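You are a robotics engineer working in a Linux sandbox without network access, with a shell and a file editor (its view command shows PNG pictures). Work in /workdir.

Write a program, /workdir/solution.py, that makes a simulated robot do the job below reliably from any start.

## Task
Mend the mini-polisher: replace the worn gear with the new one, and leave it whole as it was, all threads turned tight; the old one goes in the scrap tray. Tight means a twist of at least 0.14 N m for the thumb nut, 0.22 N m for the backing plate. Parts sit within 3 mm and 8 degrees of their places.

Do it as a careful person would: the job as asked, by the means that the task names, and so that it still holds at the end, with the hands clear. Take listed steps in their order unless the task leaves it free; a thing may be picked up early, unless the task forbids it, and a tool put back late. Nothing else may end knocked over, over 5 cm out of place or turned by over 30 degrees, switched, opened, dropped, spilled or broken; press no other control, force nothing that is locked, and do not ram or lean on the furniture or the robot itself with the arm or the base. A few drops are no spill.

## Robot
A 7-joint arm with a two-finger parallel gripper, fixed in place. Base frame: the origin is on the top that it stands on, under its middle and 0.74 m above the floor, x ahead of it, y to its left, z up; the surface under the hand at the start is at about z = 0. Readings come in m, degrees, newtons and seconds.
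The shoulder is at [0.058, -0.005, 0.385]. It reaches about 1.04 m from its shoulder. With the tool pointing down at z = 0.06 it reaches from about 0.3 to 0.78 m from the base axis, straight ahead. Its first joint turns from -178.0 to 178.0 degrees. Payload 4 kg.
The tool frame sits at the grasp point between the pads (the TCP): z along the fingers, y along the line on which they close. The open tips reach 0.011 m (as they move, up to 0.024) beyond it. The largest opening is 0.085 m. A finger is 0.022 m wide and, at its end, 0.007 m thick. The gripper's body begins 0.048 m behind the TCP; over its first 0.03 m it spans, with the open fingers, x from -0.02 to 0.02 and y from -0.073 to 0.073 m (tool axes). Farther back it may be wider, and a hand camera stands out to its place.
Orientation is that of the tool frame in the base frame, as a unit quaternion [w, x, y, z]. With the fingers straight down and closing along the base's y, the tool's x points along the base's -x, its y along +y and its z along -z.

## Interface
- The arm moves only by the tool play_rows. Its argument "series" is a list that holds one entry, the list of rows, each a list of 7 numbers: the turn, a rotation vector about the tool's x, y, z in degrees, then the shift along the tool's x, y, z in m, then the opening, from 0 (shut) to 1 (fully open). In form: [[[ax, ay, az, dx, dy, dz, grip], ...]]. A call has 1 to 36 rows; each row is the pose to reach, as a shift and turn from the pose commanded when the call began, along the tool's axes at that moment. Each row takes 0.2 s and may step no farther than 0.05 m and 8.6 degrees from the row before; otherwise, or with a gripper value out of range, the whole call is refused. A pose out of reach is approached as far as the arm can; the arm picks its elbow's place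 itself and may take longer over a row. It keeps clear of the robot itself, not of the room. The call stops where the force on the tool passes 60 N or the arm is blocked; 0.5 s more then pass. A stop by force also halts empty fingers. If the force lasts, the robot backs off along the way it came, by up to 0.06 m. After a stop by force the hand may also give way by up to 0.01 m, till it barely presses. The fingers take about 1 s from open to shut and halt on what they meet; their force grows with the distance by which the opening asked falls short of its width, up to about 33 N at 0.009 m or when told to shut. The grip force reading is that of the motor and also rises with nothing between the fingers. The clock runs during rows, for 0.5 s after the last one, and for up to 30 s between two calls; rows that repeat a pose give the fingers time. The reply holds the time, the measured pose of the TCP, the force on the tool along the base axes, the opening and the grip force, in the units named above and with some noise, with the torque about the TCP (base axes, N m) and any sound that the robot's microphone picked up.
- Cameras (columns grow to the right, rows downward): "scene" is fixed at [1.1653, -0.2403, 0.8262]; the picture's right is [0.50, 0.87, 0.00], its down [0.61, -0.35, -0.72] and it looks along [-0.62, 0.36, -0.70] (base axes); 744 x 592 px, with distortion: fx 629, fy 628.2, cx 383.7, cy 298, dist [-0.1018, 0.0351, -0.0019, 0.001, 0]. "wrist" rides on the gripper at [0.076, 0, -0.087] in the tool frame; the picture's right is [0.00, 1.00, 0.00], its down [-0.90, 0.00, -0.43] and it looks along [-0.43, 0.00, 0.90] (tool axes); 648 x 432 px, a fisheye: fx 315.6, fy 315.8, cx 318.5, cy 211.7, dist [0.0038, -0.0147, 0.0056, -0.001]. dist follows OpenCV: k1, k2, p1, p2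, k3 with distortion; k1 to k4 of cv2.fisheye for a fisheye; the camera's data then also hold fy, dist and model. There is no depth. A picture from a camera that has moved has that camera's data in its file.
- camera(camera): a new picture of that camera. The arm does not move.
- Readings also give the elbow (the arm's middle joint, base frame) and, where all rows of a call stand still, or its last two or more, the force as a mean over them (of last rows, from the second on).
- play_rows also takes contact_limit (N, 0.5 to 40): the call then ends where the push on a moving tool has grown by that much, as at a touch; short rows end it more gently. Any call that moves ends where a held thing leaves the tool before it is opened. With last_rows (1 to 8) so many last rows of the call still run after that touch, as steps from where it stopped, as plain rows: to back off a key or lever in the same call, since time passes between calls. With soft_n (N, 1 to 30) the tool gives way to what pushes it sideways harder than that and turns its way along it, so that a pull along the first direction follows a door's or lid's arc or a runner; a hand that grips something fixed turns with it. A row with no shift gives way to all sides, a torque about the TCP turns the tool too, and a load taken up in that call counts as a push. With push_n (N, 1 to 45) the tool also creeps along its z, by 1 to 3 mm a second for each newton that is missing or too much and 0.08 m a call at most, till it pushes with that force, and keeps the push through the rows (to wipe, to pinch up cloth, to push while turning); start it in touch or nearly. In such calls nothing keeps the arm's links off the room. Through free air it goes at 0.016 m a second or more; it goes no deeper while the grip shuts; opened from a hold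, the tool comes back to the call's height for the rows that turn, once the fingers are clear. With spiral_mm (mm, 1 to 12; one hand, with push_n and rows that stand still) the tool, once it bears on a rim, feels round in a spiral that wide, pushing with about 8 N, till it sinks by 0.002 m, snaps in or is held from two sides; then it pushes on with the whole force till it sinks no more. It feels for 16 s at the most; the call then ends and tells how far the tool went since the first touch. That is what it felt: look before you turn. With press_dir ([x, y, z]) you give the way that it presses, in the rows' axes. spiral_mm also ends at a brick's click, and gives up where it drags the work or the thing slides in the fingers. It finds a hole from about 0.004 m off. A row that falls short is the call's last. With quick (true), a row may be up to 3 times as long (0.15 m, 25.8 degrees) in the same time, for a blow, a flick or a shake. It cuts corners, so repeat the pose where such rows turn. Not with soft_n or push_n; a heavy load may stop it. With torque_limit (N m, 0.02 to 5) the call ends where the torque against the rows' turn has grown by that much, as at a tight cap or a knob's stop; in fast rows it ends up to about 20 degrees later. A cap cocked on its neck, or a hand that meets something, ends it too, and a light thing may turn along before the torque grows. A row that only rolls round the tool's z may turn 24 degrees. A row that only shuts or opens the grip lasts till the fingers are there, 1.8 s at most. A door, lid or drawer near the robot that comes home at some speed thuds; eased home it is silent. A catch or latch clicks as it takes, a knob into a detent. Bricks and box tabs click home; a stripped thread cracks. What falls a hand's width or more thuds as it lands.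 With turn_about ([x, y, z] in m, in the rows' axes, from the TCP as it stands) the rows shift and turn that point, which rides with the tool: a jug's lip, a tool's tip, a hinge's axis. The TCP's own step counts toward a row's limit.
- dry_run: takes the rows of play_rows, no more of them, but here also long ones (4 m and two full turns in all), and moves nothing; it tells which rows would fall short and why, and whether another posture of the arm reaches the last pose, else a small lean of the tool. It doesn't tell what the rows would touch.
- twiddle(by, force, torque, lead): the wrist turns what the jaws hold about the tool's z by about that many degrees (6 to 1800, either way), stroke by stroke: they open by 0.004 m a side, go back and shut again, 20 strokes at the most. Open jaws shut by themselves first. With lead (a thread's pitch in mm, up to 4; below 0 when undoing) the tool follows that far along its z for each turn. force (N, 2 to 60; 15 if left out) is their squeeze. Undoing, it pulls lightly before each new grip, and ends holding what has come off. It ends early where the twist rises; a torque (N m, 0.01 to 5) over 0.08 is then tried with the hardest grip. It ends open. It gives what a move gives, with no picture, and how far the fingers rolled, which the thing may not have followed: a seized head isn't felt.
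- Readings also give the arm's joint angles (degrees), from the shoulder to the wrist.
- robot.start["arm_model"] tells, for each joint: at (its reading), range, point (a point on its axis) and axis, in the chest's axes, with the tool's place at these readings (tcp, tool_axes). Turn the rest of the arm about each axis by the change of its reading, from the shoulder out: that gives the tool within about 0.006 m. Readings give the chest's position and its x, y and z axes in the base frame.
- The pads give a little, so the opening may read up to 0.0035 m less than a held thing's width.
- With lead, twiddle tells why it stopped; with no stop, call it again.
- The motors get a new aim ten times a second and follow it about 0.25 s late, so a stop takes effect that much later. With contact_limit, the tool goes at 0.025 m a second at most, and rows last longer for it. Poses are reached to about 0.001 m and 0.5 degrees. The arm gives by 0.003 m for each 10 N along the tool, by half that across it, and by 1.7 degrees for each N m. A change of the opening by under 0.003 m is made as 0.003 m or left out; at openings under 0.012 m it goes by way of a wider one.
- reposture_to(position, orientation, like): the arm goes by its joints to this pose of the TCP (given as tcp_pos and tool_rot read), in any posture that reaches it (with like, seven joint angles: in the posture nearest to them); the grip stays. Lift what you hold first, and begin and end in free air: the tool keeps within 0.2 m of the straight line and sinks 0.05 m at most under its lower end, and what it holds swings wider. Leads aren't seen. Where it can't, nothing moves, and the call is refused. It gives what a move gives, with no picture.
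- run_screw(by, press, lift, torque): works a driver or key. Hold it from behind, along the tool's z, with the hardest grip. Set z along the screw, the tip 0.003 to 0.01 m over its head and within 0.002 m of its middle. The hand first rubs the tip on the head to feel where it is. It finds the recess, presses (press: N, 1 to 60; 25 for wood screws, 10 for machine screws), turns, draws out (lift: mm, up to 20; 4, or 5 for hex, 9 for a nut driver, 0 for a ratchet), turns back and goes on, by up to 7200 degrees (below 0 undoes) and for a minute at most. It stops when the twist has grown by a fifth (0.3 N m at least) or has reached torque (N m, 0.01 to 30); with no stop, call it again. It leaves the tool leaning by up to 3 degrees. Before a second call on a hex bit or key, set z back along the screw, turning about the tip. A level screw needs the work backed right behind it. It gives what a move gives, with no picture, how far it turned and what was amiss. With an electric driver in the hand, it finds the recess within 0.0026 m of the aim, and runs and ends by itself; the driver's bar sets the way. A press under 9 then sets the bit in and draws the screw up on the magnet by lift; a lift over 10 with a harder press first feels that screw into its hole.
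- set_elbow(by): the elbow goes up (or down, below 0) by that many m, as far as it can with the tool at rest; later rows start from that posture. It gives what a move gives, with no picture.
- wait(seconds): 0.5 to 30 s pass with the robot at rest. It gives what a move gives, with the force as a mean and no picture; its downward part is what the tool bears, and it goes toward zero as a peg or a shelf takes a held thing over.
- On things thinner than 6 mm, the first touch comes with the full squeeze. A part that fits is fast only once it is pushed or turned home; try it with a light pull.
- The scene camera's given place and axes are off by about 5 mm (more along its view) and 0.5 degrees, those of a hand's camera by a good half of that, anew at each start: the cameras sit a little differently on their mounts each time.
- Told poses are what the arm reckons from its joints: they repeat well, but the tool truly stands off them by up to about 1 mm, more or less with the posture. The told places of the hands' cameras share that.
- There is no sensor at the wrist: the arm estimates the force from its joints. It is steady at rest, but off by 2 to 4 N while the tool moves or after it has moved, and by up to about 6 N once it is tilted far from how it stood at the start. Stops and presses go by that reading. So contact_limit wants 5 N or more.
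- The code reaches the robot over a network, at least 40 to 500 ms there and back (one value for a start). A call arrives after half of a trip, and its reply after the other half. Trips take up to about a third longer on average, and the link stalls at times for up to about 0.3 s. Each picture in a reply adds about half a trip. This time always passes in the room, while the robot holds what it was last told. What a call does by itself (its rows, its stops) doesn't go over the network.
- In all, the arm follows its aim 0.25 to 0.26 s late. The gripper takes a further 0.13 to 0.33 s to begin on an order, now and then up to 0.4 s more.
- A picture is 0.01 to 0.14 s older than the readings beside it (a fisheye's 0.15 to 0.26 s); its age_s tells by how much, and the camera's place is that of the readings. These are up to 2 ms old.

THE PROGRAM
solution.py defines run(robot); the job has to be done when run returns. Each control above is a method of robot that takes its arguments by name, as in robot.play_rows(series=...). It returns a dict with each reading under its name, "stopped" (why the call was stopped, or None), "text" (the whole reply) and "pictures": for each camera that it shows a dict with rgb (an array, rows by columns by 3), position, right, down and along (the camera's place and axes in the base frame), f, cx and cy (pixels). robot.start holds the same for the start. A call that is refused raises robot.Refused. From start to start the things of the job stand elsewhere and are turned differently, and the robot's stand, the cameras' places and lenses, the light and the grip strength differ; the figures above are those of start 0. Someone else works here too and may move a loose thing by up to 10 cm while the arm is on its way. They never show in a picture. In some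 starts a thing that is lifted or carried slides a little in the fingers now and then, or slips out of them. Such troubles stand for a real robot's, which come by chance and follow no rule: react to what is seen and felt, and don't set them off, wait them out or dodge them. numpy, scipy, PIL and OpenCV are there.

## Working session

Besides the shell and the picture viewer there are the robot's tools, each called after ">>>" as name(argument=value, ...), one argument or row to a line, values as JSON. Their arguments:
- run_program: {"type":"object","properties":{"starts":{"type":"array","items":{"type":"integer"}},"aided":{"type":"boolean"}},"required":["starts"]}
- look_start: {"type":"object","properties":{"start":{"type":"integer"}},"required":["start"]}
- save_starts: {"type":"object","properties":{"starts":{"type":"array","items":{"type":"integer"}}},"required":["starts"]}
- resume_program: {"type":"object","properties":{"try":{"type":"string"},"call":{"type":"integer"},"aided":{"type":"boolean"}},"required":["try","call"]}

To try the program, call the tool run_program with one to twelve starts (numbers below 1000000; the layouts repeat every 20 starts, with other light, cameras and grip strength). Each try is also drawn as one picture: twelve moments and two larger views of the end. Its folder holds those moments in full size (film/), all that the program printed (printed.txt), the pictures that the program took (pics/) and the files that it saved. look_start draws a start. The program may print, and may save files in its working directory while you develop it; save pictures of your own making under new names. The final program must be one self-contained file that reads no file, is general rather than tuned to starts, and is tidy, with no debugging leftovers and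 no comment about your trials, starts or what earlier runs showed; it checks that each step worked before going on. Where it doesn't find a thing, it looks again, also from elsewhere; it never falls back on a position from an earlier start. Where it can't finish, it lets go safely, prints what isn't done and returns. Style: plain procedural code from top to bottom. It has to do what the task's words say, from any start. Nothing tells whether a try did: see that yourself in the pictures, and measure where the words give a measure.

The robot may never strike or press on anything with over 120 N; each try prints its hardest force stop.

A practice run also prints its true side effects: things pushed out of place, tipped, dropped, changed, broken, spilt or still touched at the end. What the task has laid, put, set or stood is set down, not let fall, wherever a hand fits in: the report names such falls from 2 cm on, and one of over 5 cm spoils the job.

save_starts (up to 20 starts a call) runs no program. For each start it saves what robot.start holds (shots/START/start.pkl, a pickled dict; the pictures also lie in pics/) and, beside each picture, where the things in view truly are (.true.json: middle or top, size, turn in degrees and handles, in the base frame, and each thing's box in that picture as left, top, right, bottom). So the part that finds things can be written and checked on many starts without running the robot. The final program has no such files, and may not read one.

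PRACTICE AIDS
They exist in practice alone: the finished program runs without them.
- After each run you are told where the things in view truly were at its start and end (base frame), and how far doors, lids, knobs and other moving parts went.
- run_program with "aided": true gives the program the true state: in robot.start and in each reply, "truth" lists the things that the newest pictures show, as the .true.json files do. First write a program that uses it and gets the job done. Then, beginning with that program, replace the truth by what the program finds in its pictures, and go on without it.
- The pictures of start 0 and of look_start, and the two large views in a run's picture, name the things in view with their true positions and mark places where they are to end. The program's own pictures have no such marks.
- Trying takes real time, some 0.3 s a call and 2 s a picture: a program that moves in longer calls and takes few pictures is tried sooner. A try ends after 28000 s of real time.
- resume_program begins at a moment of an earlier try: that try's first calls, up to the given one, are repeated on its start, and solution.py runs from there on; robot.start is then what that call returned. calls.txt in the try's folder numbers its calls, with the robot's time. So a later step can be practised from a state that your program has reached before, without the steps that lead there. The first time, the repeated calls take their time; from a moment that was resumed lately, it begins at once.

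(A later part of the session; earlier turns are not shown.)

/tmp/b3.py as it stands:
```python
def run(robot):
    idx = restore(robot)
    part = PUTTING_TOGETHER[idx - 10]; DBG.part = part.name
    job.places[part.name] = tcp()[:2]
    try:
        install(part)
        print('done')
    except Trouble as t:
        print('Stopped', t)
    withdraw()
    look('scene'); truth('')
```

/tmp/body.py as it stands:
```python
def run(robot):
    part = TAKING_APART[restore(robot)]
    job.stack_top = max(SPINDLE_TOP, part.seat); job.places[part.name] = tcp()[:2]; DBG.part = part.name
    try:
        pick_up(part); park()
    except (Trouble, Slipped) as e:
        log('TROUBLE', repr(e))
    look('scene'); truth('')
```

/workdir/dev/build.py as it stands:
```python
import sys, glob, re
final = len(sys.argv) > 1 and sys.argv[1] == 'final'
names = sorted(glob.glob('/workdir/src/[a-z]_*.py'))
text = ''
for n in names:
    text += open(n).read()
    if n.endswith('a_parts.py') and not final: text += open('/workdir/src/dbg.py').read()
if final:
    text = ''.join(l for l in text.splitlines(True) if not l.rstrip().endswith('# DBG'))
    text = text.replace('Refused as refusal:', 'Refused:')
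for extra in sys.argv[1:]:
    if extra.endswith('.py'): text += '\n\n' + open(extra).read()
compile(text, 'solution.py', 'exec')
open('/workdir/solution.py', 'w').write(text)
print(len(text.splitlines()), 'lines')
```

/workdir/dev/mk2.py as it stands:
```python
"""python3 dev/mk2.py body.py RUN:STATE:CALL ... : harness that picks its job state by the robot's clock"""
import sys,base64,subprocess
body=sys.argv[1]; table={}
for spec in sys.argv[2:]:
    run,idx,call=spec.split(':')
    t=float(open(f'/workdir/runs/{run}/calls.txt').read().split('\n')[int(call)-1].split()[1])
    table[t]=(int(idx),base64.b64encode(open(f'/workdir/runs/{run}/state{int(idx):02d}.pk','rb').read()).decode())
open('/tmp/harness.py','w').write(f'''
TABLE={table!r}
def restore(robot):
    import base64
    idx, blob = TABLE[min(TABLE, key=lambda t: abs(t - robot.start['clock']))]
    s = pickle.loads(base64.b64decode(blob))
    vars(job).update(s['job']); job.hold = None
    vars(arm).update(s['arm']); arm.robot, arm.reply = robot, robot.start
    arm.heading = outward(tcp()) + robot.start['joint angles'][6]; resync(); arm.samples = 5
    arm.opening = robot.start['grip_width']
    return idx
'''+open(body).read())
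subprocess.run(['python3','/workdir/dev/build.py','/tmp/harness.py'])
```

```bash
cd /workdir && python3 dev/mk2.py /tmp/b3.py 058_start418:12:366
```

```text
1683 lines
```

>>> resume_program(
  try="058_start418",
  call=366,
  aided=true,
)

```text
start 418: the program ran to its end; ended at 995 s after 138 calls; force stops 0; side effects: none; picture: runs/059_start418/film.png
truly, at the start (base frame, m): new gear middle [0.385, 0.25, 0.011], turned 41.0 degrees; gear cover middle [0.49, 0.24, 0.087], turned 0.0 degrees; grease seal middle [0.49, 0.24, 0.103], turned 0.0 degrees; dust collar middle [0.49, 0.24, 0.113], turned 0.0 degrees; foam pad middle [0.49, 0.24, 0.154], turned 0.0 degrees; thumb nut middle [0.49, 0.194, 0.096], turned 0.0 degrees; thumb nut middle [0.49, 0.286, 0.096], turned 0.0 degrees; backing plate middle [0.49, 0.24, 0.13], turned 0.0 degrees; scrap tray top [0.855, 0.31, 0.004], turned 0.0 degrees
truly, at the end (base frame, m): gear cover middle [0.49, 0.241, 0.087], turned 0.0 degrees; grease seal middle [0.336, 0.181, 0.004], turned 0.0 degrees; dust collar middle [0.404, 0.072, 0.006], turned 0.0 degrees; foam pad middle [0.489, 0.061, 0.011], turned 0.0 degrees; thumb nut middle [0.648, 0.077, 0.013], turned -141.0 degrees; thumb nut middle [0.42, 0.01, 0.013], turned -176.0 degrees; backing plate middle [0.577, 0.062, 0.012], turned 91.0 degrees; worn gear middle [0.836, 0.304, 0.015], turned 21.0 degrees; scrap tray top [0.855, 0.31, 0.004], turned 0.0 degrees; leaflet middle [0.376, 0.533, 0.133], turned 3.0 degrees
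done
```

```bash
cd /workdir && python3 dev/build.py final && python3 dev/tidy.py; wc -l solution.py; diff /tmp/final_v3.py solution.py
```

```text
1579 lines
long []
unused ['run']
spacing []
dbg []
1579 solution.py
1083,1084c1083,1086
<     """A part let go at more than about 72 degrees is apt to fall back; it is then better laid down and gripped anew."""
<     return min(tilt / 4 + 15 * ramp(tilt, 70, 77), 26 + abs(tilt - part.rests[1]))
---
>     """A part let go at more than about 72 degrees is apt to fall back. It may be laid down and gripped anew instead,
>     which gains little if it can only lie upside down."""
>     lying = part.rests[1]
>     return min(tilt / 4 + 15 * ramp(tilt, 70, 77), (40 if lying == 180 else 26) + abs(tilt - lying))
1132c1134,1135
<         poses.append((tilt_cost(part, tilt_left(part, turn[:, 2], lean)) + lean_cost(place, heading, lean)
---
>         in_line = abs(unit(heading) @ unit(outward(spot)))
>         poses.append((tilt_cost(part, tilt_left(part, turn[:, 2], lean)) + in_line + lean_cost(place, heading, lean)
1162a1166,1167
>     if part is COVER:
>         job.ears += wrap(2 * (bearing_of(pose.turn[:, 1]) - job.ears)) / 2
1171a1177,1178
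>     if pose.turn[2, 2] < 0 < (arm.axes @ turn)[2, 2]:  # turned over end for end
>         job.hold.ears = 180 - job.hold.ears
```

```bash
cd /workdir && cp solution.py /tmp/final_v4.py && rm -rf /tmp/src_v8 && cp -r src /tmp/src_v8 && sed -n 1,420p solution.py
```

```text
"""Mend the mini-polisher: strip it down, swap the worn gear for the new one and build it up again."""
import itertools
import math
from contextlib import suppress
from types import SimpleNamespace

import cv2
import numpy as np
from scipy.optimize import least_squares
from scipy.spatial.transform import Rotation

MM = 0.001
FULL_OPENING = 0.085
BASE_AXIS = np.array([0.06, 0.0])
SHOULDER = np.array([0.06, 0.0, 0.385])
WRIST_TO_TCP = 0.31
STROKE = 300
SWING_HEIGHT = 0.24
UNFIT = 100.0

arm = SimpleNamespace()
job = SimpleNamespace()


class Trouble(Exception):
    """A step that cannot be finished."""


class Slipped(Exception):
    """The part is no longer between the fingers."""


def unit(degrees):
    return np.array([math.cos(math.radians(degrees)), math.sin(math.radians(degrees))])


def bearing_of(vector):
    return math.degrees(math.atan2(vector[1], vector[0]))


def wrap(degrees):
    return (degrees + 180) % 360 - 180


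def length(vector):
    return float(np.linalg.norm(vector))


def layer(size, low, high, tint=None, offset=0):
    """A round or oblong slice of a part, in mm: the rims of its two faces, and its colour (None for a hole)."""
    if isinstance(size, tuple):
        outline = np.array([[1, 1], [-1, 1], [-1, -1], [1, -1]]) * size
    else:
        outline = np.array([size * unit(angle) for angle in range(0, 360, 15)])
    rims = [np.column_stack([outline + [0, offset], np.full(len(outline), z)]) for z in (low, high)]
    return SimpleNamespace(rims=np.array(rims) * MM, middle=(low + high) / 2 * MM, tint=tint)


def bore(radius, low, high, offset=0):
    return [layer(radius, z, z, offset=offset) for z in (low - 0.1, high + 0.1)]


def part_model(name, width, span, height, seat, grasp, edges, face, layers, rests, waist,
               stud=0, pitch=0.0, thread=0.0, twist=0.0, push_fit=False, squeeze=0.0):
    """A part, in mm. It is gripped across `width`, with the fingertips `grasp` above its foot, and its foot belongs at
    the height `seat`, on the spindle or on a stud. From above it shows circular `edges` and a coloured ring (`face`).
    Once fallen, it comes to lie at one of the tilts in `rests`, of which the second is the steadiest but for upright,
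    and is gripped by its `waist` (width, height)."""
    return SimpleNamespace(name=name, width=width * MM, span=span * MM, height=height * MM, seat=seat * MM,
                           grasp=grasp * MM, edges=[r * MM for r in edges],
                           face=(face[0] * MM, face[1] * MM, face[2]), layers=layers, rests=rests,
                           waist=(waist[0] * MM, waist[1] * MM), stud=stud,
                           pitch=pitch * MM, thread=thread * MM, twist=twist, push_fit=push_fit, squeeze=squeeze * MM)


PAD = part_model('foam pad', 56, 56, 22, 142.5, 4, [27.5], (0, 24, 'green'),
                 [layer(26, 0, 2, 'pale'), layer(28, 2, 22, 'green')], (0, 90, 180), (56, 12), squeeze=42)
PLATE = part_model('backing plate', 50, 50, 23, 119, 13, [22.8, 24.8], (0, 20, 'dark'),
                   [layer(4, -0.1, -0.1), layer(11, 0, 13, 'dark'), layer(25, 13, 22.5, 'brass'),
                    layer(23, 22.5, 23, 'dark')], (0, 48, 90, 180), (50, 18), pitch=1.5, thread=5, twist=0.45)
COLLAR = part_model('dust collar', 32, 32, 12, 107, 1.5, [6, 15.6], (7.5, 14, 'blue'),
                    [layer(16, 0, 12, 'blue'), *bore(6, 0, 12)], (0, 90), (32, 6))
SEAL = part_model('grease seal', 27, 27, 8, 99, 1.2, [5.2, 13.2], (6.5, 12, 'pale'),
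                  [layer(13.5, 0, 8, 'pale'), *bore(5.2, 0, 8)], (0, 90), (27, 4), push_fit=True)
RIGHT_NUT, LEFT_NUT = (part_model(name, 22, 22, 26, 83, 15, [3.45, 10.4], (4.5, 9.5, 'brass'),
                                  [layer(7.5, 0, 14, 'brass'), layer(11, 14, 26, 'brass'), *bore(3.4, 0, 26)],
                                  (0, 83, 180), (22, 20), stud=side, pitch=1, thread=6, twist=0.24)
                       for name, side in (('right thumb nut', -1), ('left thumb nut', 1)))
COVER = part_model('gear cover', 42, 113, 24, 75, 12, [6, 20.6], (8, 19, 'pale'),
                   [layer(16, -0.1, -0.1), layer((11, 56.5), 0, 8, 'pale'), layer(29, 0, 8, 'pale'),
                    layer(21, 8, 24, 'pale'), layer(6, 24.1, 24.1), *bore(4, 0, 8, 46), *bore(4, 0, 8, -46)],
                   (0, 180), (58, 4))
BEARING = part_model('ball bearing', 30, 30, 9, 85, 1.2, [5, 7.8, 12.5, 14.6], (8.5, 11.8, 'blue'),
                     [layer(15, 0.2, 8.8, 'pale'), *(layer(12.5, z, z, 'blue') for z in (0.1, 8.9)),
                      *(layer(7.8, z, z, 'pale') for z in (0, 9)), *bore(5, 0, 9)], (0, 90), (30, 4.5), push_fit=True)
WORN_GEAR, NEW_GEAR = (part_model(name, 22, 51, 22, 63, 13, [5.5, 10.5], (6.5, 20, tint),
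                                  [layer(26.3, 0, 9, tint), layer(10.5, 9, 22, tint), *bore(5.5, 0, 22)],
                                  (0, 142, 90, 180), (49, 4.5))
                       for name, tint in (('worn gear', 'brown'), ('new gear', 'brass')))
TAKING_APART = [PAD, PLATE, COLLAR, SEAL, RIGHT_NUT, LEFT_NUT, COVER, BEARING, WORN_GEAR]
PUTTING_TOGETHER = [NEW_GEAR, BEARING, COVER, LEFT_NUT, RIGHT_NUT, SEAL, COLLAR, PLATE, PAD]
ALL_PARTS = TAKING_APART + [NEW_GEAR]

SPINDLE_TOP, STUD_TOP, STUD_OFFSET, EAR_HEIGHT = 0.131, 0.095, 0.046, 0.008
TRAY_AREA, TRAY_RIM, TRAY_FLOOR = 0.13 * 0.11, 0.03, 0.004
# The polisher as blocks: from, to (toward its tail), half width, height.
POLISHER_BLOCKS = [(-0.06, 0.25, 0.05, 0.01), (-0.035, 0.27, 0.035, 0.095), (-0.012, 0.012, 0.058, 0.11),
                   (-0.028, 0.028, 0.028, 0.165)]


# ---------------------------------------------------------------- cameras

def camera_pose(picture, mount=None):
    """Place and axes of the camera; those of the wrist camera are corrected by its measured mounting error."""
    place = np.array(picture['position'], float)
    axes = np.column_stack([picture['right'], picture['down'], picture['along']])
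    if picture['model'] != 'fisheye':
        return place, axes
    mount = job.mount if mount is None else mount
    return place + axes @ mount[:3], axes @ Rotation.from_rotvec(mount[3:]).as_matrix()


def project(picture, points, mount=None):
    """Pixels of points that are given in the base frame."""
    place, axes = camera_pose(picture, mount)
    x, y, z = np.moveaxis((np.asarray(points, float) - place) @ axes, -1, 0)
    k = picture['dist']
    if picture['model'] == 'fisheye':
        off_axis = np.hypot(x, y)
        angle = np.arctan2(off_axis, z)
        scale = angle * np.polyval([k[3], k[2], k[1], k[0], 1], angle ** 2) / np.maximum(off_axis, 1e-9)
        u, v = scale * x, scale * y
    else:
        x, y = x / np.maximum(z, 1e-3), y / np.maximum(z, 1e-3)
        r2 = np.minimum(x * x + y * y, 2.0)
        scale = np.polyval([k[4], k[1], k[0], 1], r2)
        u = x * scale + 2 * k[2] * x * y + k[3] * (r2 + 2 * x * x)
        v = y * scale + 2 * k[3] * x * y + k[2] * (r2 + 2 * y * y)
    return np.stack([picture['f'] * u + picture['cx'], picture['fy'] * v + picture['cy']], -1)


def sample(image, pixels):
    """Image values at a two-dimensional array of pixels; zero outside the image."""
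    pixels = pixels.astype(np.float32)
    return cv2.remap(image, pixels[..., 0], pixels[..., 1], cv2.INTER_LINEAR)


def plan_view(picture, centre, height, half, cell):
    """The picture redrawn as a map of the level plane at that height, and the x, y of each of its cells."""
    steps = np.arange(-round(half / cell), round(half / cell) + 1) * cell
    places = np.stack(np.meshgrid(centre[0] + steps, centre[1] + steps), -1)
    points = np.dstack([places, np.full(places.shape[:2], height)])
    return sample(picture['rgb'].astype(np.float32), project(picture, points)), places


def ramp(value, low, high):
    return np.clip((value - low) / (high - low), 0, 1)


def colour(image, name):
    """How surely each pixel has the named colour, from 0 to 1."""
    r, g, b = np.moveaxis(np.asarray(image, np.float32) + 6, -1, 0)
    if name == 'green':
        return ramp(g / np.maximum(r, b), 1.12, 1.3)
    if name == 'red':
        return ramp(r / np.maximum(g, b), 1.55, 1.9) * ramp(r, 70, 110)
    if name == 'brass':
        glare = 0.25 * ramp(g, 215, 250)
        return ramp(np.minimum(r, 1.15 * g) / b + glare, 1.2, 1.45) * ramp(g / r, 0.52, 0.62) * ramp(r, 45, 80)
    if name == 'blue':
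        return ramp(b / r, 1.3, 1.6)
    if name == 'brown':
        return ramp(r / np.maximum(g, b), 1.15, 1.35) * ramp(g / r, 0.8, 0.7) * ramp(g, 110, 80)
    if name == 'dark':
        return ramp(np.maximum(np.maximum(r, g), b), 130, 95)
    if name == 'pale':
        dimmest = np.minimum(np.minimum(r, g), b)
        return ramp(np.maximum(np.maximum(r, g), b) / dimmest, 1.45, 1.25) * ramp(dimmest, 70, 110)
    raise ValueError(name)


def disc(radius, inner=-1.0):
    """A kernel that averages over a disc or ring; the radii are in cells."""
    steps = np.arange(-math.ceil(radius), math.ceil(radius) + 1)
    distance = np.hypot(*np.meshgrid(steps, steps))
    kernel = np.clip(radius + 0.5 - distance, 0, 1) * np.clip(distance - inner + 0.5, 0, 1)
    return (kernel / kernel.sum()).astype(np.float32)


def peaks(score, count, spacing):
    """The indices of the highest separate peaks of a map."""
    score, found = score.copy(), []
    for _ in range(count):
        row, column = np.unravel_index(np.argmax(score), score.shape)
        found.append((row, column))
        cv2.circle(score, (int(column), int(row)), int(spacing), -1e3, -1)
    return found


def spot_polisher(picture):
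    """Rough place of the spindle and heading of the tail: a green pad with a red body leading away from it."""
    cell = 3 * MM
    view, places = plan_view(picture, BASE_AXIS, 0.16, 0.95, cell)
    green = colour(view, 'green')
    score = cv2.filter2D(green, -1, disc(0.027 / cell)) - cv2.filter2D(green, -1, disc(0.062 / cell, 0.046 / cell))
    score = cv2.GaussianBlur(score, (0, 0), 1.5)
    red = colour(picture['rgb'], 'red')
    headings = np.arange(-180, 180, 2.0)
    along, across = (a.ravel() for a in np.meshgrid(np.linspace(0.08, 0.16, 9), np.linspace(-0.03, 0.03, 7)))
    best = (0.25, None)
    for peak in peaks(score, 4, 0.05 / cell):
        body = [places[peak] + np.outer(along, unit(h)) + np.outer(across, unit(h + 90)) for h in headings]
        body = np.dstack([body, np.full((len(headings), len(along)), 0.06)])
        redness = sample(red, project(picture, body)).mean(1)
        redness = sum(np.roll(redness, shift) for shift in range(-3, 4)) / 7
        merit = score[peak] * redness.max()
        if merit > best[0] and score[peak] > 0.6:
            best = (merit, (places[peak], headings[redness.argmax()]))
    return best[1]


# ---------------------------------------------------------------- finding things in pictures

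def circle_points(centre, radii, count=48):
    """Points on level circles about a centre, by radius and angle, and the outward direction for each angle."""
    angles = np.linspace(0, 2 * np.pi, count, endpoint=False)
    spokes = np.column_stack([np.cos(angles), np.sin(angles), np.zeros(count)])
    return np.asarray(centre) + np.multiply.outer(radii, spokes), spokes[:, :2]


def edge_grain(view):
    """The edges in a map as complex numbers: the angle is twice their direction, the size nears 1 for a clear edge."""
    smooth = cv2.GaussianBlur(np.sqrt(view), (0, 0), 0.8)
    slope = cv2.Sobel(smooth, -1, 1, 0) + 1j * cv2.Sobel(smooth, -1, 0, 1)
    grain = (slope ** 2).sum(2)
    return grain / (np.abs(grain) + 4)


def roundness(view, radii, cell):
    """For each cell of a map, how well the edges around it run along circles of these radii, from -1 to 1."""
    grain, scores = edge_grain(view), []
    for radius in radii:
        ring = disc(radius / cell + 0.7, radius / cell - 0.7)
        steps = np.arange(len(ring)) - len(ring) // 2
        twice = 2 * np.arctan2(steps[:, None], steps)
        scores.append(cv2.filter2D(grain.real, -1, ring * np.cos(twice))
                      + cv2.filter2D(grain.imag, -1, ring * np.sin(twice)))
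    return np.mean(scores, 0)


def fit_circles(picture, centre, radii):
    """Refine the centre of concentric level circles from their edges; also gives the share of edges that agree."""
    image = cv2.GaussianBlur(picture['rgb'].astype(np.float32), (0, 0), 0.5)
    centre, agreed = np.array(centre, float), 0.0
    for span in (1.6 * MM, 1.1 * MM, 0.9 * MM):
        offsets = np.linspace(-span, span, 25)
        rows, gaps, weights = [], [], []
        for index, radius in enumerate(radii):
            inner, spokes = circle_points(centre, radius + offsets - 0.4 * MM)
            outer, _ = circle_points(centre, radius + offsets + 0.4 * MM)
            contrast = np.linalg.norm(sample(image, project(picture, outer)) - sample(image, project(picture, inner)),
                                      axis=2)
            best = contrast.argmax(0)
            rows.append(np.hstack([spokes, np.tile(np.eye(len(radii))[index], (len(spokes), 1))]))
            gaps.append(offsets[best])
            weights.append(ramp(contrast.max(0), 4, 30) * (best > 0) * (best < len(offsets) - 1))
        rows, gaps, weights = np.vstack(rows), np.concatenate(gaps), np.concatenate(weights)
        misfit = np.zeros(len(gaps))
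        for _ in range(6):
            trust = weights / (1 + (misfit / (0.25 * MM)) ** 2)
            change = np.linalg.solve(rows.T * trust @ rows + 0.05 * np.eye(rows.shape[1]), rows.T * trust @ gaps)
            misfit = gaps - rows @ change
        centre[:2] += change[:2]
        agreed = float(np.mean((weights > 0.2) & (np.abs(misfit) < 0.4 * MM)))
    return centre, agreed


def find_upright(picture, part, near, within, foot=0.0, by_colour=True):
    """The places of upright parts of that kind within some distance of `near`, with scores, the likeliest first."""
    cell = 0.8 * MM
    top = foot + part.height
    view, places = plan_view(picture, near, top, within + 0.03, cell)
    score = roundness(view, part.edges, cell) * (np.linalg.norm(places - near, axis=2) <= within)
    if by_colour:
        inner, outer, tint = part.face
        score *= cv2.filter2D(colour(view, tint), -1, disc(outer / cell, inner / cell - 0.5))
    found = []
    for peak in peaks(score, 3, 0.012 / cell):
        if score[peak] > 0.3:
            centre, agreed = fit_circles(picture, [*places[peak], top], part.edges)
            found.append(SimpleNamespace(place=centre[:2], score=float(score[peak]), agreed=agreed))
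    return found


def find_ears(picture, place, foot, expected):
    """The direction of the cover's ear that is nearest to the expected one, from the holes in its ears, or None."""
    cell = 0.6 * MM
    view, _ = plan_view(picture, place, foot + EAR_HEIGHT, STUD_OFFSET + 0.012, cell)
    directions = expected + np.arange(-90, 90, 1.0)
    spokes = np.array([unit(direction) for direction in directions]) * STUD_OFFSET / cell
    score = sample(roundness(view, [4 * MM], cell), len(view) // 2 + np.stack([spokes, -spokes]))
    best = np.argmax(score.sum(0) + score.max(0))
    if score[:, best].max() < 0.55:
        return None
    side = 1 if score[0, best] >= score[1, best] else -1
    hole = [*(place + side * STUD_OFFSET * unit(directions[best])), foot + EAR_HEIGHT]
    hole, _ = fit_circles(picture, hole, [4 * MM])
    return expected + wrap(bearing_of(side * (hole[:2] - place)) - expected)


def find_tray(picture):
    """The middle of the red scrap tray, or None."""
    cell = 3 * MM
    red = (colour(picture['rgb'], 'red') > 0.6).astype(np.uint8)
    body = [[*on_polisher(x, y), z] for x in np.linspace(0.03, 0.275, 6) for y in (-0.036, 0.036) for z in (0.02, 0.1)]
    cv2.fillConvexPoly(red, cv2.convexHull(project(picture, body).astype(np.int32)), 0)
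    view, places = plan_view({**picture, 'rgb': red}, job.spindle, TRAY_RIM, 0.6, cell)
    count, labels = cv2.connectedComponents(cv2.morphologyEx((view > 0.5).astype(np.uint8), cv2.MORPH_OPEN,
                                                             np.ones((5, 5))))
    best = (0.5, None)
    for label in range(1, count):
        inside = places[labels == label].astype(np.float32)
        middle, sides, _ = cv2.minAreaRect(inside)
        sizes = np.array([len(inside) * cell ** 2, sides[0] * sides[1]]) / TRAY_AREA
        merit = np.minimum(sizes, 1 / np.maximum(sizes, 1e-6)).min()
        if merit > best[0] and min(sides) > 0.085:
            best = (merit, np.array(middle))
    return best[1]


def bench_room(picture, centre, half):
    """A map of how far each place on the bench is from anything that is not bare top or mat, and its cells' x, y."""
    cell = 2 * MM
    view, places = plan_view(picture, centre, 0.0, half, cell)
    view = cv2.GaussianBlur(view, (0, 0), 0.9)
    edges = cv2.morphologyEx(np.log(view + 40), cv2.MORPH_GRADIENT, np.ones((3, 3))).max(2) > 0.11
    grey = (view.max(2) < 1.25 * view.min(2)) & (view.min(2) > 70)
    mat = (colour(view, 'blue') > 0.5) & (view[..., 2] > 55)
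    bare = np.pad((grey | mat) & ~edges, 1).astype(np.uint8)
    return cv2.distanceTransform(bare, cv2.DIST_L2, 5)[1:-1, 1:-1] * cell, places


def stud_places(spindle, heading):
    return [spindle + side * STUD_OFFSET * unit(heading + 90) for side in (-1, 1)]


def fit_polisher(pictures, spindle, heading):
    """Fit the spindle's place, the polisher's heading and the camera's mounting error to the nuts in the pictures."""
    top = LEFT_NUT.seat + LEFT_NUT.height
    mount_spread = np.array([3 * MM] * 3 + [0.006] * 3)
    for within in (0.016, 0.005):
        sightings = []
        for picture in pictures:
            for index, stud in enumerate(stud_places(spindle, heading)):
                for nut in find_upright(picture, LEFT_NUT, stud, within, LEFT_NUT.seat)[:1]:
                    if nut.score > 0.5 and nut.agreed > 0.6:
                        sightings.append((picture, index, project(picture, [*nut.place, top])))
        if len(sightings) < 6:
            return None

        def misfit(values):
            studs = stud_places(values[:2], values[2])
            pixels = [project(picture, [*studs[index], top], values[3:]) - seen for picture, index, seen in sightings]
            return np.concatenate([*pixels, 0.3 * values[3:] / mount_spread])

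        fit = least_squares(misfit, [*spindle, heading, *job.mount], x_scale=[MM, MM, 1, *mount_spread],
                            loss='soft_l1', f_scale=0.7)
        spindle, heading, job.mount = fit.x[:2], fit.x[2], fit.x[3:]
    return (spindle, heading) if np.median(np.abs(fit.fun[:-6])) < 1.0 else None


# ---------------------------------------------------------------- finding parts that have fallen over

FINE_CELL = 0.8 * MM
FALSE_COLOURS = np.random.default_rng(1).uniform(0, 255, (20, 3)).astype(np.float32)


def surface_points(part, turn):
    """Points on the rims of a turned part, measured from its middle."""
    return (np.vstack([one.rims.reshape(-1, 3) for one in part.layers]) - [0, 0, part.height / 2]) @ turn.T


def resting_turns(part):
    """The ways in which a part can lie on a level top."""
    turns = []
    for tilt in part.rests:
        directions = range(0, 360, 20) if tilt % 180 else range(0, 180, 8) if part is COVER else [0]
        turns += [Rotation.from_euler('ZY', [direction, tilt], degrees=True).as_matrix() for direction in directions]
    return turns


def tints_of(part):
    return sorted({one.tint for one in part.layers if one.tint})


def evidence(part, picture, near, within):
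    """The edges and the part's colours in a map of the bench around a place."""
    margin = round((part.span / 2 + 0.014) / FINE_CELL)
    view, places = plan_view(picture, near, part.height / 2, within + margin * FINE_CELL, FINE_CELL)
    grain = edge_grain(view)
    return SimpleNamespace(eye=camera_pose(picture)[0], near=near, margin=margin,
                           edges=np.dstack([grain.real, grain.imag]).astype(np.float32),
                           tints=np.dstack([colour(view, tint) for tint in tints_of(part)]).astype(np.float32),
                           places=places[margin:-margin, margin:-margin])


def draw_part(part, turn, middle, seen):
    """The numbers of the part's faces as they would show in a map; odd for the sides of layers, even for their ends."""
    faces = np.zeros((2 * seen.margin + 1,) * 2, np.uint8)
    eye_level = (seen.eye - middle) @ turn[:, 2] + part.height / 2
    for index, one in sorted(enumerate(part.layers), key=lambda entry: -abs(entry[1].middle - eye_level)):
        rays = middle + (one.rims - [0, 0, part.height / 2]) @ turn.T - seen.eye
        cast = seen.eye[:2] + rays[..., :2] * (part.height / 2 - seen.eye[2]) / rays[..., 2:]
        corners = np.round(((cast - middle[:2]) / FINE_CELL + seen.margin) * 16).astype(np.int32)
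        cv2.fillConvexPoly(faces, cv2.convexHull(corners.reshape(-1, 2)), 2 * index + 1, shift=4)
        cv2.fillConvexPoly(faces, corners[int(eye_level > one.middle)], 2 * index + 2, shift=4)
    return faces


def match_pose(part, turn, lift, views):
```

>>> run_program(
  starts=[500,501,502,503,504,505,506,507,508,509],
)

```text
start 500: the program ran to its end; ended at 1332 s after 648 calls; force stops 0; side effects: none; picture: runs/060_start500/film.png
truly, at the start (base frame, m): new gear middle [0.313, 0.261, 0.011], turned 82.0 degrees; gear cover middle [0.49, 0.14, 0.087], turned 0.0 degrees; grease seal middle [0.49, 0.14, 0.103], turned 0.0 degrees; dust collar middle [0.49, 0.14, 0.113], turned 0.0 degrees; foam pad middle [0.49, 0.14, 0.154], turned 0.0 degrees; thumb nut middle [0.49, 0.094, 0.096], turned 0.0 degrees; thumb nut middle [0.49, 0.186, 0.096], turned 0.0 degrees; backing plate middle [0.49, 0.14, 0.13], turned 0.0 degrees; scrap tray top [0.855, 0.21, 0.004], turned 0.0 degrees
truly, at the end (base frame, m): gear cover middle [0.49, 0.14, 0.087], turned 0.0 degrees; grease seal middle [0.491, 0.14, 0.103], turned 90.0 degrees; dust collar middle [0.491, 0.14, 0.113], turned 0.0 degrees; foam pad middle [0.489, 0.14, 0.153], turned -14.0 degrees; thumb nut middle [0.49, 0.094, 0.096], turned 141.0 degrees; thumb nut middle [0.49, 0.186, 0.096], turned 0.0 degrees; backing plate middle [0.49, 0.14, 0.13], turned 143.0 degrees; worn gear middle [0.834, 0.206, 0.015], turned 12.0 degrees; scrap tray top [0.855, 0.21, 0.004], turned 0.0 degrees; leaflet middle [0.586, 0.409, 0.133], turned 2.0 degrees
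The new gear is in, the polisher is whole and tight, and the worn gear is in the scrap tray.

start 501: the program ran to its end; ended at 1328 s after 695 calls; force stops 0; side effects: none; picture: runs/060_start501/film.png
truly, at the start (base frame, m): new gear middle [0.584, 0.441, 0.011], turned -116.0 degrees; gear cover middle [0.39, 0.24, 0.087], turned 0.0 degrees; grease seal middle [0.39, 0.24, 0.103], turned 0.0 degrees; dust collar middle [0.39, 0.24, 0.113], turned 0.0 degrees; foam pad middle [0.39, 0.24, 0.154], turned 0.0 degrees; thumb nut middle [0.39, 0.194, 0.096], turned 0.0 degrees; thumb nut middle [0.39, 0.286, 0.096], turned 0.0 degrees; backing plate middle [0.39, 0.24, 0.13], turned 0.0 degrees; scrap tray top [0.755, 0.31, 0.004], turned 0.0 degrees; leaflet middle [0.292, 0.538, 0.133], turned 13.0 degrees
truly, at the end (base frame, m): gear cover middle [0.39, 0.24, 0.087], turned 0.0 degrees; grease seal middle [0.39, 0.24, 0.103], turned 76.0 degrees; dust collar middle [0.389, 0.24, 0.113], turned 0.0 degrees; foam pad middle [0.389, 0.24, 0.153], turned -6.0 degrees; thumb nut middle [0.39, 0.194, 0.096], turned -52.0 degrees; thumb nut middle [0.39, 0.286, 0.096], turned -68.0 degrees; backing plate middle [0.39, 0.24, 0.13], turned 137.0 degrees; worn gear middle [0.739, 0.306, 0.015], turned 24.0 degrees; scrap tray top [0.755, 0.31, 0.004], turned 0.0 degrees; leaflet middle [0.292, 0.538, 0.133], turned 13.0 degrees
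The new gear is in, the polisher is whole and tight, and the worn gear is in the scrap tray.

start 502: the program ran to its end; ended at 1287 s after 700 calls; force stops 0; side effects: none; picture: runs/060_start502/film.png
truly, at the start (base frame, m): new gear middle [0.361, 0.396, 0.011], turned -33.0 degrees; gear cover middle [0.39, 0.29, 0.087], turned 0.0 degrees; grease seal middle [0.39, 0.29, 0.103], turned 0.0 degrees; dust collar middle [0.39, 0.29, 0.113], turned 0.0 degrees; foam pad middle [0.39, 0.29, 0.154], turned 0.0 degrees; thumb nut middle [0.39, 0.244, 0.096], turned 0.0 degrees; thumb nut middle [0.39, 0.336, 0.096], turned 0.0 degrees; backing plate middle [0.39, 0.29, 0.13], turned 0.0 degrees; scrap tray top [0.755, 0.36, 0.004], turned 0.0 degrees; leaflet middle [0.374, 0.561, 0.133], turned 4.0 degrees
truly, at the end (base frame, m): gear cover middle [0.39, 0.291, 0.087], turned 0.0 degrees; grease seal middle [0.39, 0.29, 0.103], turned 90.0 degrees; dust collar middle [0.39, 0.29, 0.113], turned 0.0 degrees; foam pad middle [0.389, 0.29, 0.153], turned 1.0 degrees; thumb nut middle [0.39, 0.244, 0.096], turned -115.0 degrees; thumb nut middle [0.39, 0.336, 0.096], turned -103.0 degrees; backing plate middle [0.39, 0.29, 0.13], turned 154.0 degrees; worn gear middle [0.74, 0.355, 0.015], turned 28.0 degrees; scrap tray top [0.755, 0.36, 0.004], turned 0.0 degrees; leaflet middle [0.374, 0.561, 0.133], turned 4.0 degrees
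The new gear is in, the polisher is whole and tight, and the worn gear is in the scrap tray.

start 503: the program ran to its end; ended at 1574 s after 718 calls; force stops 0; side effects: none; picture: runs/060_start503/film.png
truly, at the start (base frame, m): new gear middle [0.309, -0.028, 0.011], turned -80.0 degrees; gear cover middle [0.49, 0.19, 0.087], turned 0.0 degrees; dust collar middle [0.49, 0.19, 0.113], turned 0.0 degrees; foam pad middle [0.49, 0.19, 0.154], turned 0.0 degrees; thumb nut middle [0.49, 0.144, 0.096], turned 0.0 degrees; thumb nut middle [0.49, 0.236, 0.096], turned 0.0 degrees; backing plate middle [0.49, 0.19, 0.13], turned 0.0 degrees; scrap tray top [0.855, 0.26, 0.004], turned 0.0 degrees; leaflet middle [0.487, 0.485, 0.133], turned 3.0 degrees
truly, at the end (base frame, m): gear cover middle [0.49, 0.191, 0.087], turned 0.0 degrees; dust collar middle [0.491, 0.19, 0.113], turned -90.0 degrees; foam pad middle [0.489, 0.19, 0.153], turned 96.0 degrees; thumb nut middle [0.49, 0.144, 0.096], turned -108.0 degrees; thumb nut middle [0.49, 0.236, 0.096], turned -113.0 degrees; backing plate middle [0.49, 0.19, 0.13], turned 137.0 degrees; worn gear middle [0.837, 0.257, 0.015], turned 19.0 degrees; scrap tray top [0.855, 0.26, 0.004], turned 0.0 degrees; leaflet middle [0.487, 0.485, 0.133], turned 3.0 degrees
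The new gear is in, the polisher is whole and tight, and the worn gear is in the scrap tray.

start 504: the program ran to its end; ended at 1293 s after 652 calls; force stops 0; side effects: none; picture: runs/060_start504/film.png
truly, at the start (base frame, m): new gear middle [0.389, -0.019, 0.011], turned -38.0 degrees; gear cover middle [0.49, 0.09, 0.087], turned 0.0 degrees; grease seal middle [0.49, 0.09, 0.103], turned 0.0 degrees; dust collar middle [0.49, 0.09, 0.113], turned 0.0 degrees; foam pad middle [0.49, 0.09, 0.154], turned 0.0 degrees; thumb nut middle [0.49, 0.044, 0.096], turned 0.0 degrees; thumb nut middle [0.49, 0.136, 0.096], turned 0.0 degrees; backing plate middle [0.49, 0.09, 0.13], turned 0.0 degrees; scrap tray top [0.855, 0.16, 0.004], turned 0.0 degrees; leaflet middle [0.493, 0.351, 0.133], turned 0.0 degrees
truly, at the end (base frame, m): gear cover middle [0.49, 0.09, 0.087], turned 0.0 degrees; grease seal middle [0.491, 0.09, 0.103], turned 0.0 degrees; dust collar middle [0.491, 0.09, 0.113], turned 90.0 degrees; foam pad middle [0.491, 0.089, 0.153], turned -12.0 degrees; thumb nut middle [0.49, 0.044, 0.096], turned -1.0 degrees; thumb nut middle [0.49, 0.136, 0.096], turned 172.0 degrees; backing plate middle [0.49, 0.09, 0.13], turned 119.0 degrees; worn gear middle [0.839, 0.158, 0.015], turned 11.0 degrees; scrap tray top [0.855, 0.16, 0.004], turned 0.0 degrees; leaflet middle [0.493, 0.351, 0.133], turned 0.0 degrees
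The new gear is in, the polisher is whole and tight, and the worn gear is in the scrap tray.

start 505: the program ran to its end; ended at 1534 s after 712 calls; force stops 0; side effects: none; picture: runs/060_start505/film.png
truly, at the start (base frame, m): new gear middle [0.076, -0.263, 0.011], turned -5.0 degrees; gear cover middle [0.19, -0.49, 0.087], turned -90.0 degrees; grease seal middle [0.19, -0.49, 0.103], turned -90.0 degrees; dust collar middle [0.19, -0.49, 0.113], turned -90.0 degrees; foam pad middle [0.19, -0.49, 0.154], turned -90.0 degrees; thumb nut middle [0.144, -0.49, 0.096], turned -90.0 degrees; thumb nut middle [0.236, -0.49, 0.096], turned -90.0 degrees; backing plate middle [0.19, -0.49, 0.13], turned -90.0 degrees; scrap tray top [0.26, -0.855, 0.004], turned -90.0 degrees; leaflet middle [0.454, -0.415, 0.133], turned -96.0 degrees
truly, at the end (base frame, m): gear cover middle [0.19, -0.49, 0.087], turned -90.0 degrees; grease seal middle [0.19, -0.49, 0.103], turned 0.0 degrees; dust collar middle [0.19, -0.49, 0.113], turned -90.0 degrees; foam pad middle [0.19, -0.49, 0.153], turned -121.0 degrees; thumb nut middle [0.144, -0.49, 0.096], turned 148.0 degrees; thumb nut middle [0.236, -0.49, 0.096], turned -114.0 degrees; backing plate middle [0.19, -0.49, 0.13], turned 24.0 degrees; worn gear middle [0.256, -0.832, 0.015], turned -77.0 degrees; scrap tray top [0.26, -0.855, 0.004], turned -90.0 degrees; leaflet middle [0.454, -0.415, 0.133], turned -96.0 degrees
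The new gear is in, the polisher is whole and tight, and the worn gear is in the scrap tray.

start 506: the program ran to its end; ended at 1354 s after 664 calls; force stops 0; side effects: none; picture: runs/060_start506/film.png
truly, at the start (base frame, m): new gear middle [0.138, -0.244, 0.011], turned -85.0 degrees; gear cover middle [0.14, -0.44, 0.087], turned -90.0 degrees; grease seal middle [0.14, -0.44, 0.103], turned -90.0 degrees; dust collar middle [0.14, -0.44, 0.113], turned -90.0 degrees; foam pad middle [0.14, -0.44, 0.154], turned -90.0 degrees; thumb nut middle [0.094, -0.44, 0.096], turned -90.0 degrees; thumb nut middle [0.186, -0.44, 0.096], turned -90.0 degrees; backing plate middle [0.14, -0.44, 0.13], turned -90.0 degrees; scrap tray top [0.21, -0.805, 0.004], turned -90.0 degrees
truly, at the end (base frame, m): gear cover middle [0.14, -0.44, 0.087], turned -90.0 degrees; grease seal middle [0.14, -0.44, 0.103], turned 15.0 degrees; dust collar middle [0.14, -0.44, 0.113], turned -157.0 degrees; foam pad middle [0.14, -0.439, 0.153], turned -90.0 degrees; thumb nut middle [0.094, -0.44, 0.096], turned 151.0 degrees; thumb nut middle [0.186, -0.44, 0.096], turned -99.0 degrees; backing plate middle [0.14, -0.44, 0.13], turned 57.0 degrees; worn gear middle [0.208, -0.785, 0.015], turned -80.0 degrees; scrap tray top [0.21, -0.805, 0.004], turned -90.0 degrees; leaflet middle [0.387, -0.469, 0.133], turned -93.0 degrees
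The new gear is in, the polisher is whole and tight, and the worn gear is in the scrap tray.

start 507: the program ran to its end; ended at 1230 s after 668 calls; force stops 0; side effects: none; picture: runs/060_start507/film.png
truly, at the start (base frame, m): new gear middle [0.398, 0.061, 0.011], turned 160.0 degrees; gear cover middle [0.39, 0.19, 0.087], turned 0.0 degrees; grease seal middle [0.39, 0.19, 0.103], turned 0.0 degrees; dust collar middle [0.39, 0.19, 0.113], turned 0.0 degrees; foam pad middle [0.39, 0.19, 0.154], turned 0.0 degrees; thumb nut middle [0.39, 0.144, 0.096], turned 0.0 degrees; thumb nut middle [0.39, 0.236, 0.096], turned 0.0 degrees; backing plate middle [0.39, 0.19, 0.13], turned 0.0 degrees; scrap tray top [0.755, 0.26, 0.004], turned 0.0 degrees
truly, at the end (base frame, m): gear cover middle [0.39, 0.191, 0.087], turned 0.0 degrees; grease seal middle [0.39, 0.19, 0.103], turned 93.0 degrees; dust collar middle [0.39, 0.191, 0.113], turned 0.0 degrees; foam pad middle [0.388, 0.19, 0.153], turned -13.0 degrees; thumb nut middle [0.39, 0.144, 0.096], turned 164.0 degrees; thumb nut middle [0.39, 0.236, 0.096], turned -46.0 degrees; backing plate middle [0.39, 0.19, 0.13], turned 141.0 degrees; worn gear middle [0.74, 0.257, 0.015], turned 20.0 degrees; scrap tray top [0.755, 0.26, 0.004], turned 0.0 degrees; leaflet middle [0.444, 0.437, 0.133], turned 20.0 degrees
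The new gear is in, the polisher is whole and tight, and the worn gear is in the scrap tray.

start 508: the program ran to its end; ended at 1341 s after 664 calls; force stops 0; side effects: none; picture: runs/060_start508/film.png
truly, at the start (base frame, m): new gear middle [0.313, 0.447, 0.011], turned 143.0 degrees; gear cover middle [0.34, 0.29, 0.087], turned 0.0 degrees; grease seal middle [0.34, 0.29, 0.103], turned 0.0 degrees; dust collar middle [0.34, 0.29, 0.113], turned 0.0 degrees; foam pad middle [0.34, 0.29, 0.154], turned 0.0 degrees; thumb nut middle [0.34, 0.244, 0.096], turned 0.0 degrees; thumb nut middle [0.34, 0.336, 0.096], turned 0.0 degrees; backing plate middle [0.34, 0.29, 0.13], turned 0.0 degrees; scrap tray top [0.705, 0.36, 0.004], turned 0.0 degrees; leaflet middle [0.353, 0.615, 0.133], turned 1.0 degrees
truly, at the end (base frame, m): gear cover middle [0.34, 0.29, 0.087], turned 0.0 degrees; grease seal middle [0.341, 0.29, 0.103], turned 90.0 degrees; dust collar middle [0.339, 0.29, 0.113], turned 0.0 degrees; foam pad middle [0.338, 0.291, 0.153], turned 0.0 degrees; thumb nut middle [0.34, 0.244, 0.096], turned -150.0 degrees; thumb nut middle [0.34, 0.336, 0.096], turned -89.0 degrees; backing plate middle [0.34, 0.29, 0.13], turned 141.0 degrees; worn gear middle [0.691, 0.356, 0.015], turned 29.0 degrees; scrap tray top [0.705, 0.36, 0.004], turned 0.0 degrees; leaflet middle [0.353, 0.615, 0.133], turned 1.0 degrees
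The new gear is in, the polisher is whole and tight, and the worn gear is in the scrap tray.

start 509: the program ran to its end; ended at 676 s after 343 calls; force stops 0; side effects: none; picture: runs/060_start509/film.png
truly, at the start (base frame, m): new gear middle [0.176, 0.254, 0.011], turned 81.0 degrees; gear cover middle [0.39, 0.19, 0.087], turned 0.0 degrees; grease seal middle [0.39, 0.19, 0.103], turned 0.0 degrees; dust collar middle [0.39, 0.19, 0.113], turned 0.0 degrees; foam pad middle [0.39, 0.19, 0.154], turned 0.0 degrees; thumb nut middle [0.39, 0.144, 0.096], turned 0.0 degrees; thumb nut middle [0.39, 0.236, 0.096], turned 0.0 degrees; backing plate middle [0.39, 0.19, 0.13], turned 0.0 degrees; scrap tray top [0.755, 0.26, 0.004], turned 0.0 degrees; leaflet middle [0.496, 0.522, 0.133], turned -7.0 degrees
truly, at the end (base frame, m): new gear middle [0.176, 0.254, 0.011], turned 81.0 degrees; gear cover middle [0.39, 0.19, 0.087], turned 0.0 degrees; grease seal middle [0.429, -0.063, 0.004], turned 0.0 degrees; dust collar middle [0.55, 0.022, 0.006], turned 8.0 degrees; foam pad middle [0.392, 0.009, 0.011], turned 0.0 degrees; thumb nut middle [0.527, -0.043, 0.013], turned -142.0 degrees; thumb nut middle [0.555, -0.062, 0.011], turned -137.0 degrees; backing plate middle [0.479, 0.011, 0.012], turned 90.0 degrees; scrap tray top [0.755, 0.26, 0.004], turned 0.0 degrees; leaflet middle [0.496, 0.522, 0.133], turned -7.0 degrees
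Stopped: the left thumb nut is nowhere to be seen. Not done: take off the left thumb nut; take off the gear cover; take off the ball bearing; take off the worn gear; fit the new gear; fit the ball bearing; fit the gear cover; fit the left thumb nut; fit the right thumb nut; fit the grease seal; fit the dust collar; fit the backing plate; fit the foam pad
```

```bash
cd /workdir && cat runs/060_start509/printed.txt | head -20; grep -n "" runs/060_start509/calls.txt | sed -n 195,345p | cut -c1-150; ls runs/060_start509/pics | wc -l
```

```text
Stopped: the left thumb nut is nowhere to be seen. Not done: take off the left thumb nut; take off the gear cover; take off the ball bearing; take off the worn gear; fit the new gear; fit the ball bearing; fit the gear cover; fit the left thumb nut; fit the right thumb nut; fit the grease seal; fit the dust collar; fit the backing plate; fit the foam pad
195:195 429.2 s play_rows
196:196 430.8 s play_rows
197:197 435.3 s play_rows
198:198 436.7 s play_rows
199:199 441.3 s play_rows
200:200 442.9 s play_rows
201:201 447.5 s play_rows
202:202 448.9 s play_rows
203:203 449.9 s play_rows
204:204 451.3 s play_rows
205:205 456.0 s play_rows
206:206 457.6 s play_rows
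207:207 462.1 s play_rows
208:208 463.5 s play_rows
209:209 464.7 s play_rows
210:210 466.4 s play_rows
211:211 468.8 s play_rows
212:212 470.4 s play_rows
213:213 472.9 s play_rows
214:214 474.3 s play_rows
215:215 476.3 s play_rows
216:216 477.5 s play_rows
217:217 479.9 s play_rows
218:218 483.0 s play_rows
219:219 484.3 s wait
220:220 484.6 s camera
221:221 486.2 s play_rows
222:222 489.2 s play_rows
223:223 490.4 s play_rows
224:224 491.7 s wait
225:225 492.0 s camera
226:226 494.6 s play_rows
227:227 496.4 s play_rows
228:228 497.7 s wait
229:229 498.0 s camera
230:230 499.8 s play_rows
231:231 501.1 s wait
232:232 501.4 s camera
233:233 501.9 s dry_run
234:234 504.0 s play_rows
235:235 505.2 s play_rows
236:236 506.6 s play_rows
237:237 507.9 s wait
238:238 508.2 s camera
239:239 510.1 s play_rows
240:240 512.0 s play_rows
241:241 513.0 s play_rows
242:242 514.3 s wait
243:243 514.6 s camera
244:244 515.2 s dry_run
245:245 517.2 s play_rows
246:246 518.4 s play_rows
247:247 520.0 s play_rows
248:248 521.3 s wait
249:249 521.5 s camera
250:250 523.3 s play_rows
251:251 525.2 s play_rows
252:252 526.5 s play_rows
253:253 527.9 s wait
254:254 528.1 s camera
255:255 529.9 s play_rows
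256:256 531.2 s wait
257:257 531.5 s camera
258:258 533.2 s play_rows
259:259 534.5 s wait
260:260 534.8 s camera
261:261 537.3 s play_rows
262:262 538.6 s wait
263:263 538.9 s camera
264:264 542.9 s play_rows
265:265 543.9 s play_rows
266:266 545.2 s wait
267:267 545.5 s camera
268:268 547.6 s play_rows
269:269 550.1 s play_rows
270:270 551.4 s wait
271:271 551.7 s camera
272:272 553.3 s play_rows
273:273 553.8 s dry_run
274:274 555.0 s play_rows
275:275 556.0 s play_rows
276:276 558.7 s play_rows
277:277 560.1 s play_rows
278:278 561.7 s play_rows
279:279 566.1 s play_rows
280:280 567.7 s play_rows
281:281 568.2 s dry_run
282:282 570.2 s play_rows
283:283 571.8 s play_rows
284:284 577.0 s play_rows
285:285 579.2 s play_rows
286:286 581.0 s play_rows
287:287 582.5 s play_rows
288:288 584.4 s play_rows
289:289 585.7 s play_rows
290:290 588.1 s play_rows
291:291 594.0 s reposture_to
292:292 597.2 s play_rows
293:293 598.5 s wait
294:294 598.8 s camera
295:295 601.1 s play_rows
296:296 603.1 s play_rows
297:297 604.2 s play_rows
298:298 605.5 s wait
299:299 605.8 s camera
300:300 608.3 s play_rows
301:301 609.9 s play_rows
302:302 611.2 s wait
303:303 611.5 s camera
304:304 614.0 s play_rows
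305:305 615.3 s wait
306:306 615.6 s camera
307:307 618.2 s play_rows
308:308 619.5 s wait
309:309 619.8 s camera
310:310 623.1 s play_rows
311:311 624.4 s wait
312:312 624.7 s camera
313:313 628.6 s play_rows
314:314 629.9 s wait
315:315 630.2 s camera
316:316 634.4 s play_rows
317:317 635.7 s wait
318:318 636.0 s camera
319:319 639.4 s play_rows
320:320 640.6 s wait
321:321 640.9 s camera
322:322 645.0 s play_rows
323:323 646.3 s wait
324:324 646.6 s camera
325:325 650.2 s play_rows
326:326 651.5 s wait
327:327 651.8 s camera
328:328 653.8 s play_rows
329:329 655.1 s wait
330:330 655.4 s camera
331:331 658.8 s play_rows
332:332 660.1 s wait
333:333 660.4 s camera
334:334 661.8 s play_rows
335:335 663.1 s wait
336:336 663.4 s camera
337:337 665.6 s play_rows
338:338 666.9 s wait
339:339 667.2 s camera
340:340 668.8 s play_rows
341:341 670.1 s wait
342:342 670.4 s camera
343:343 675.5 s play_rows
92
```

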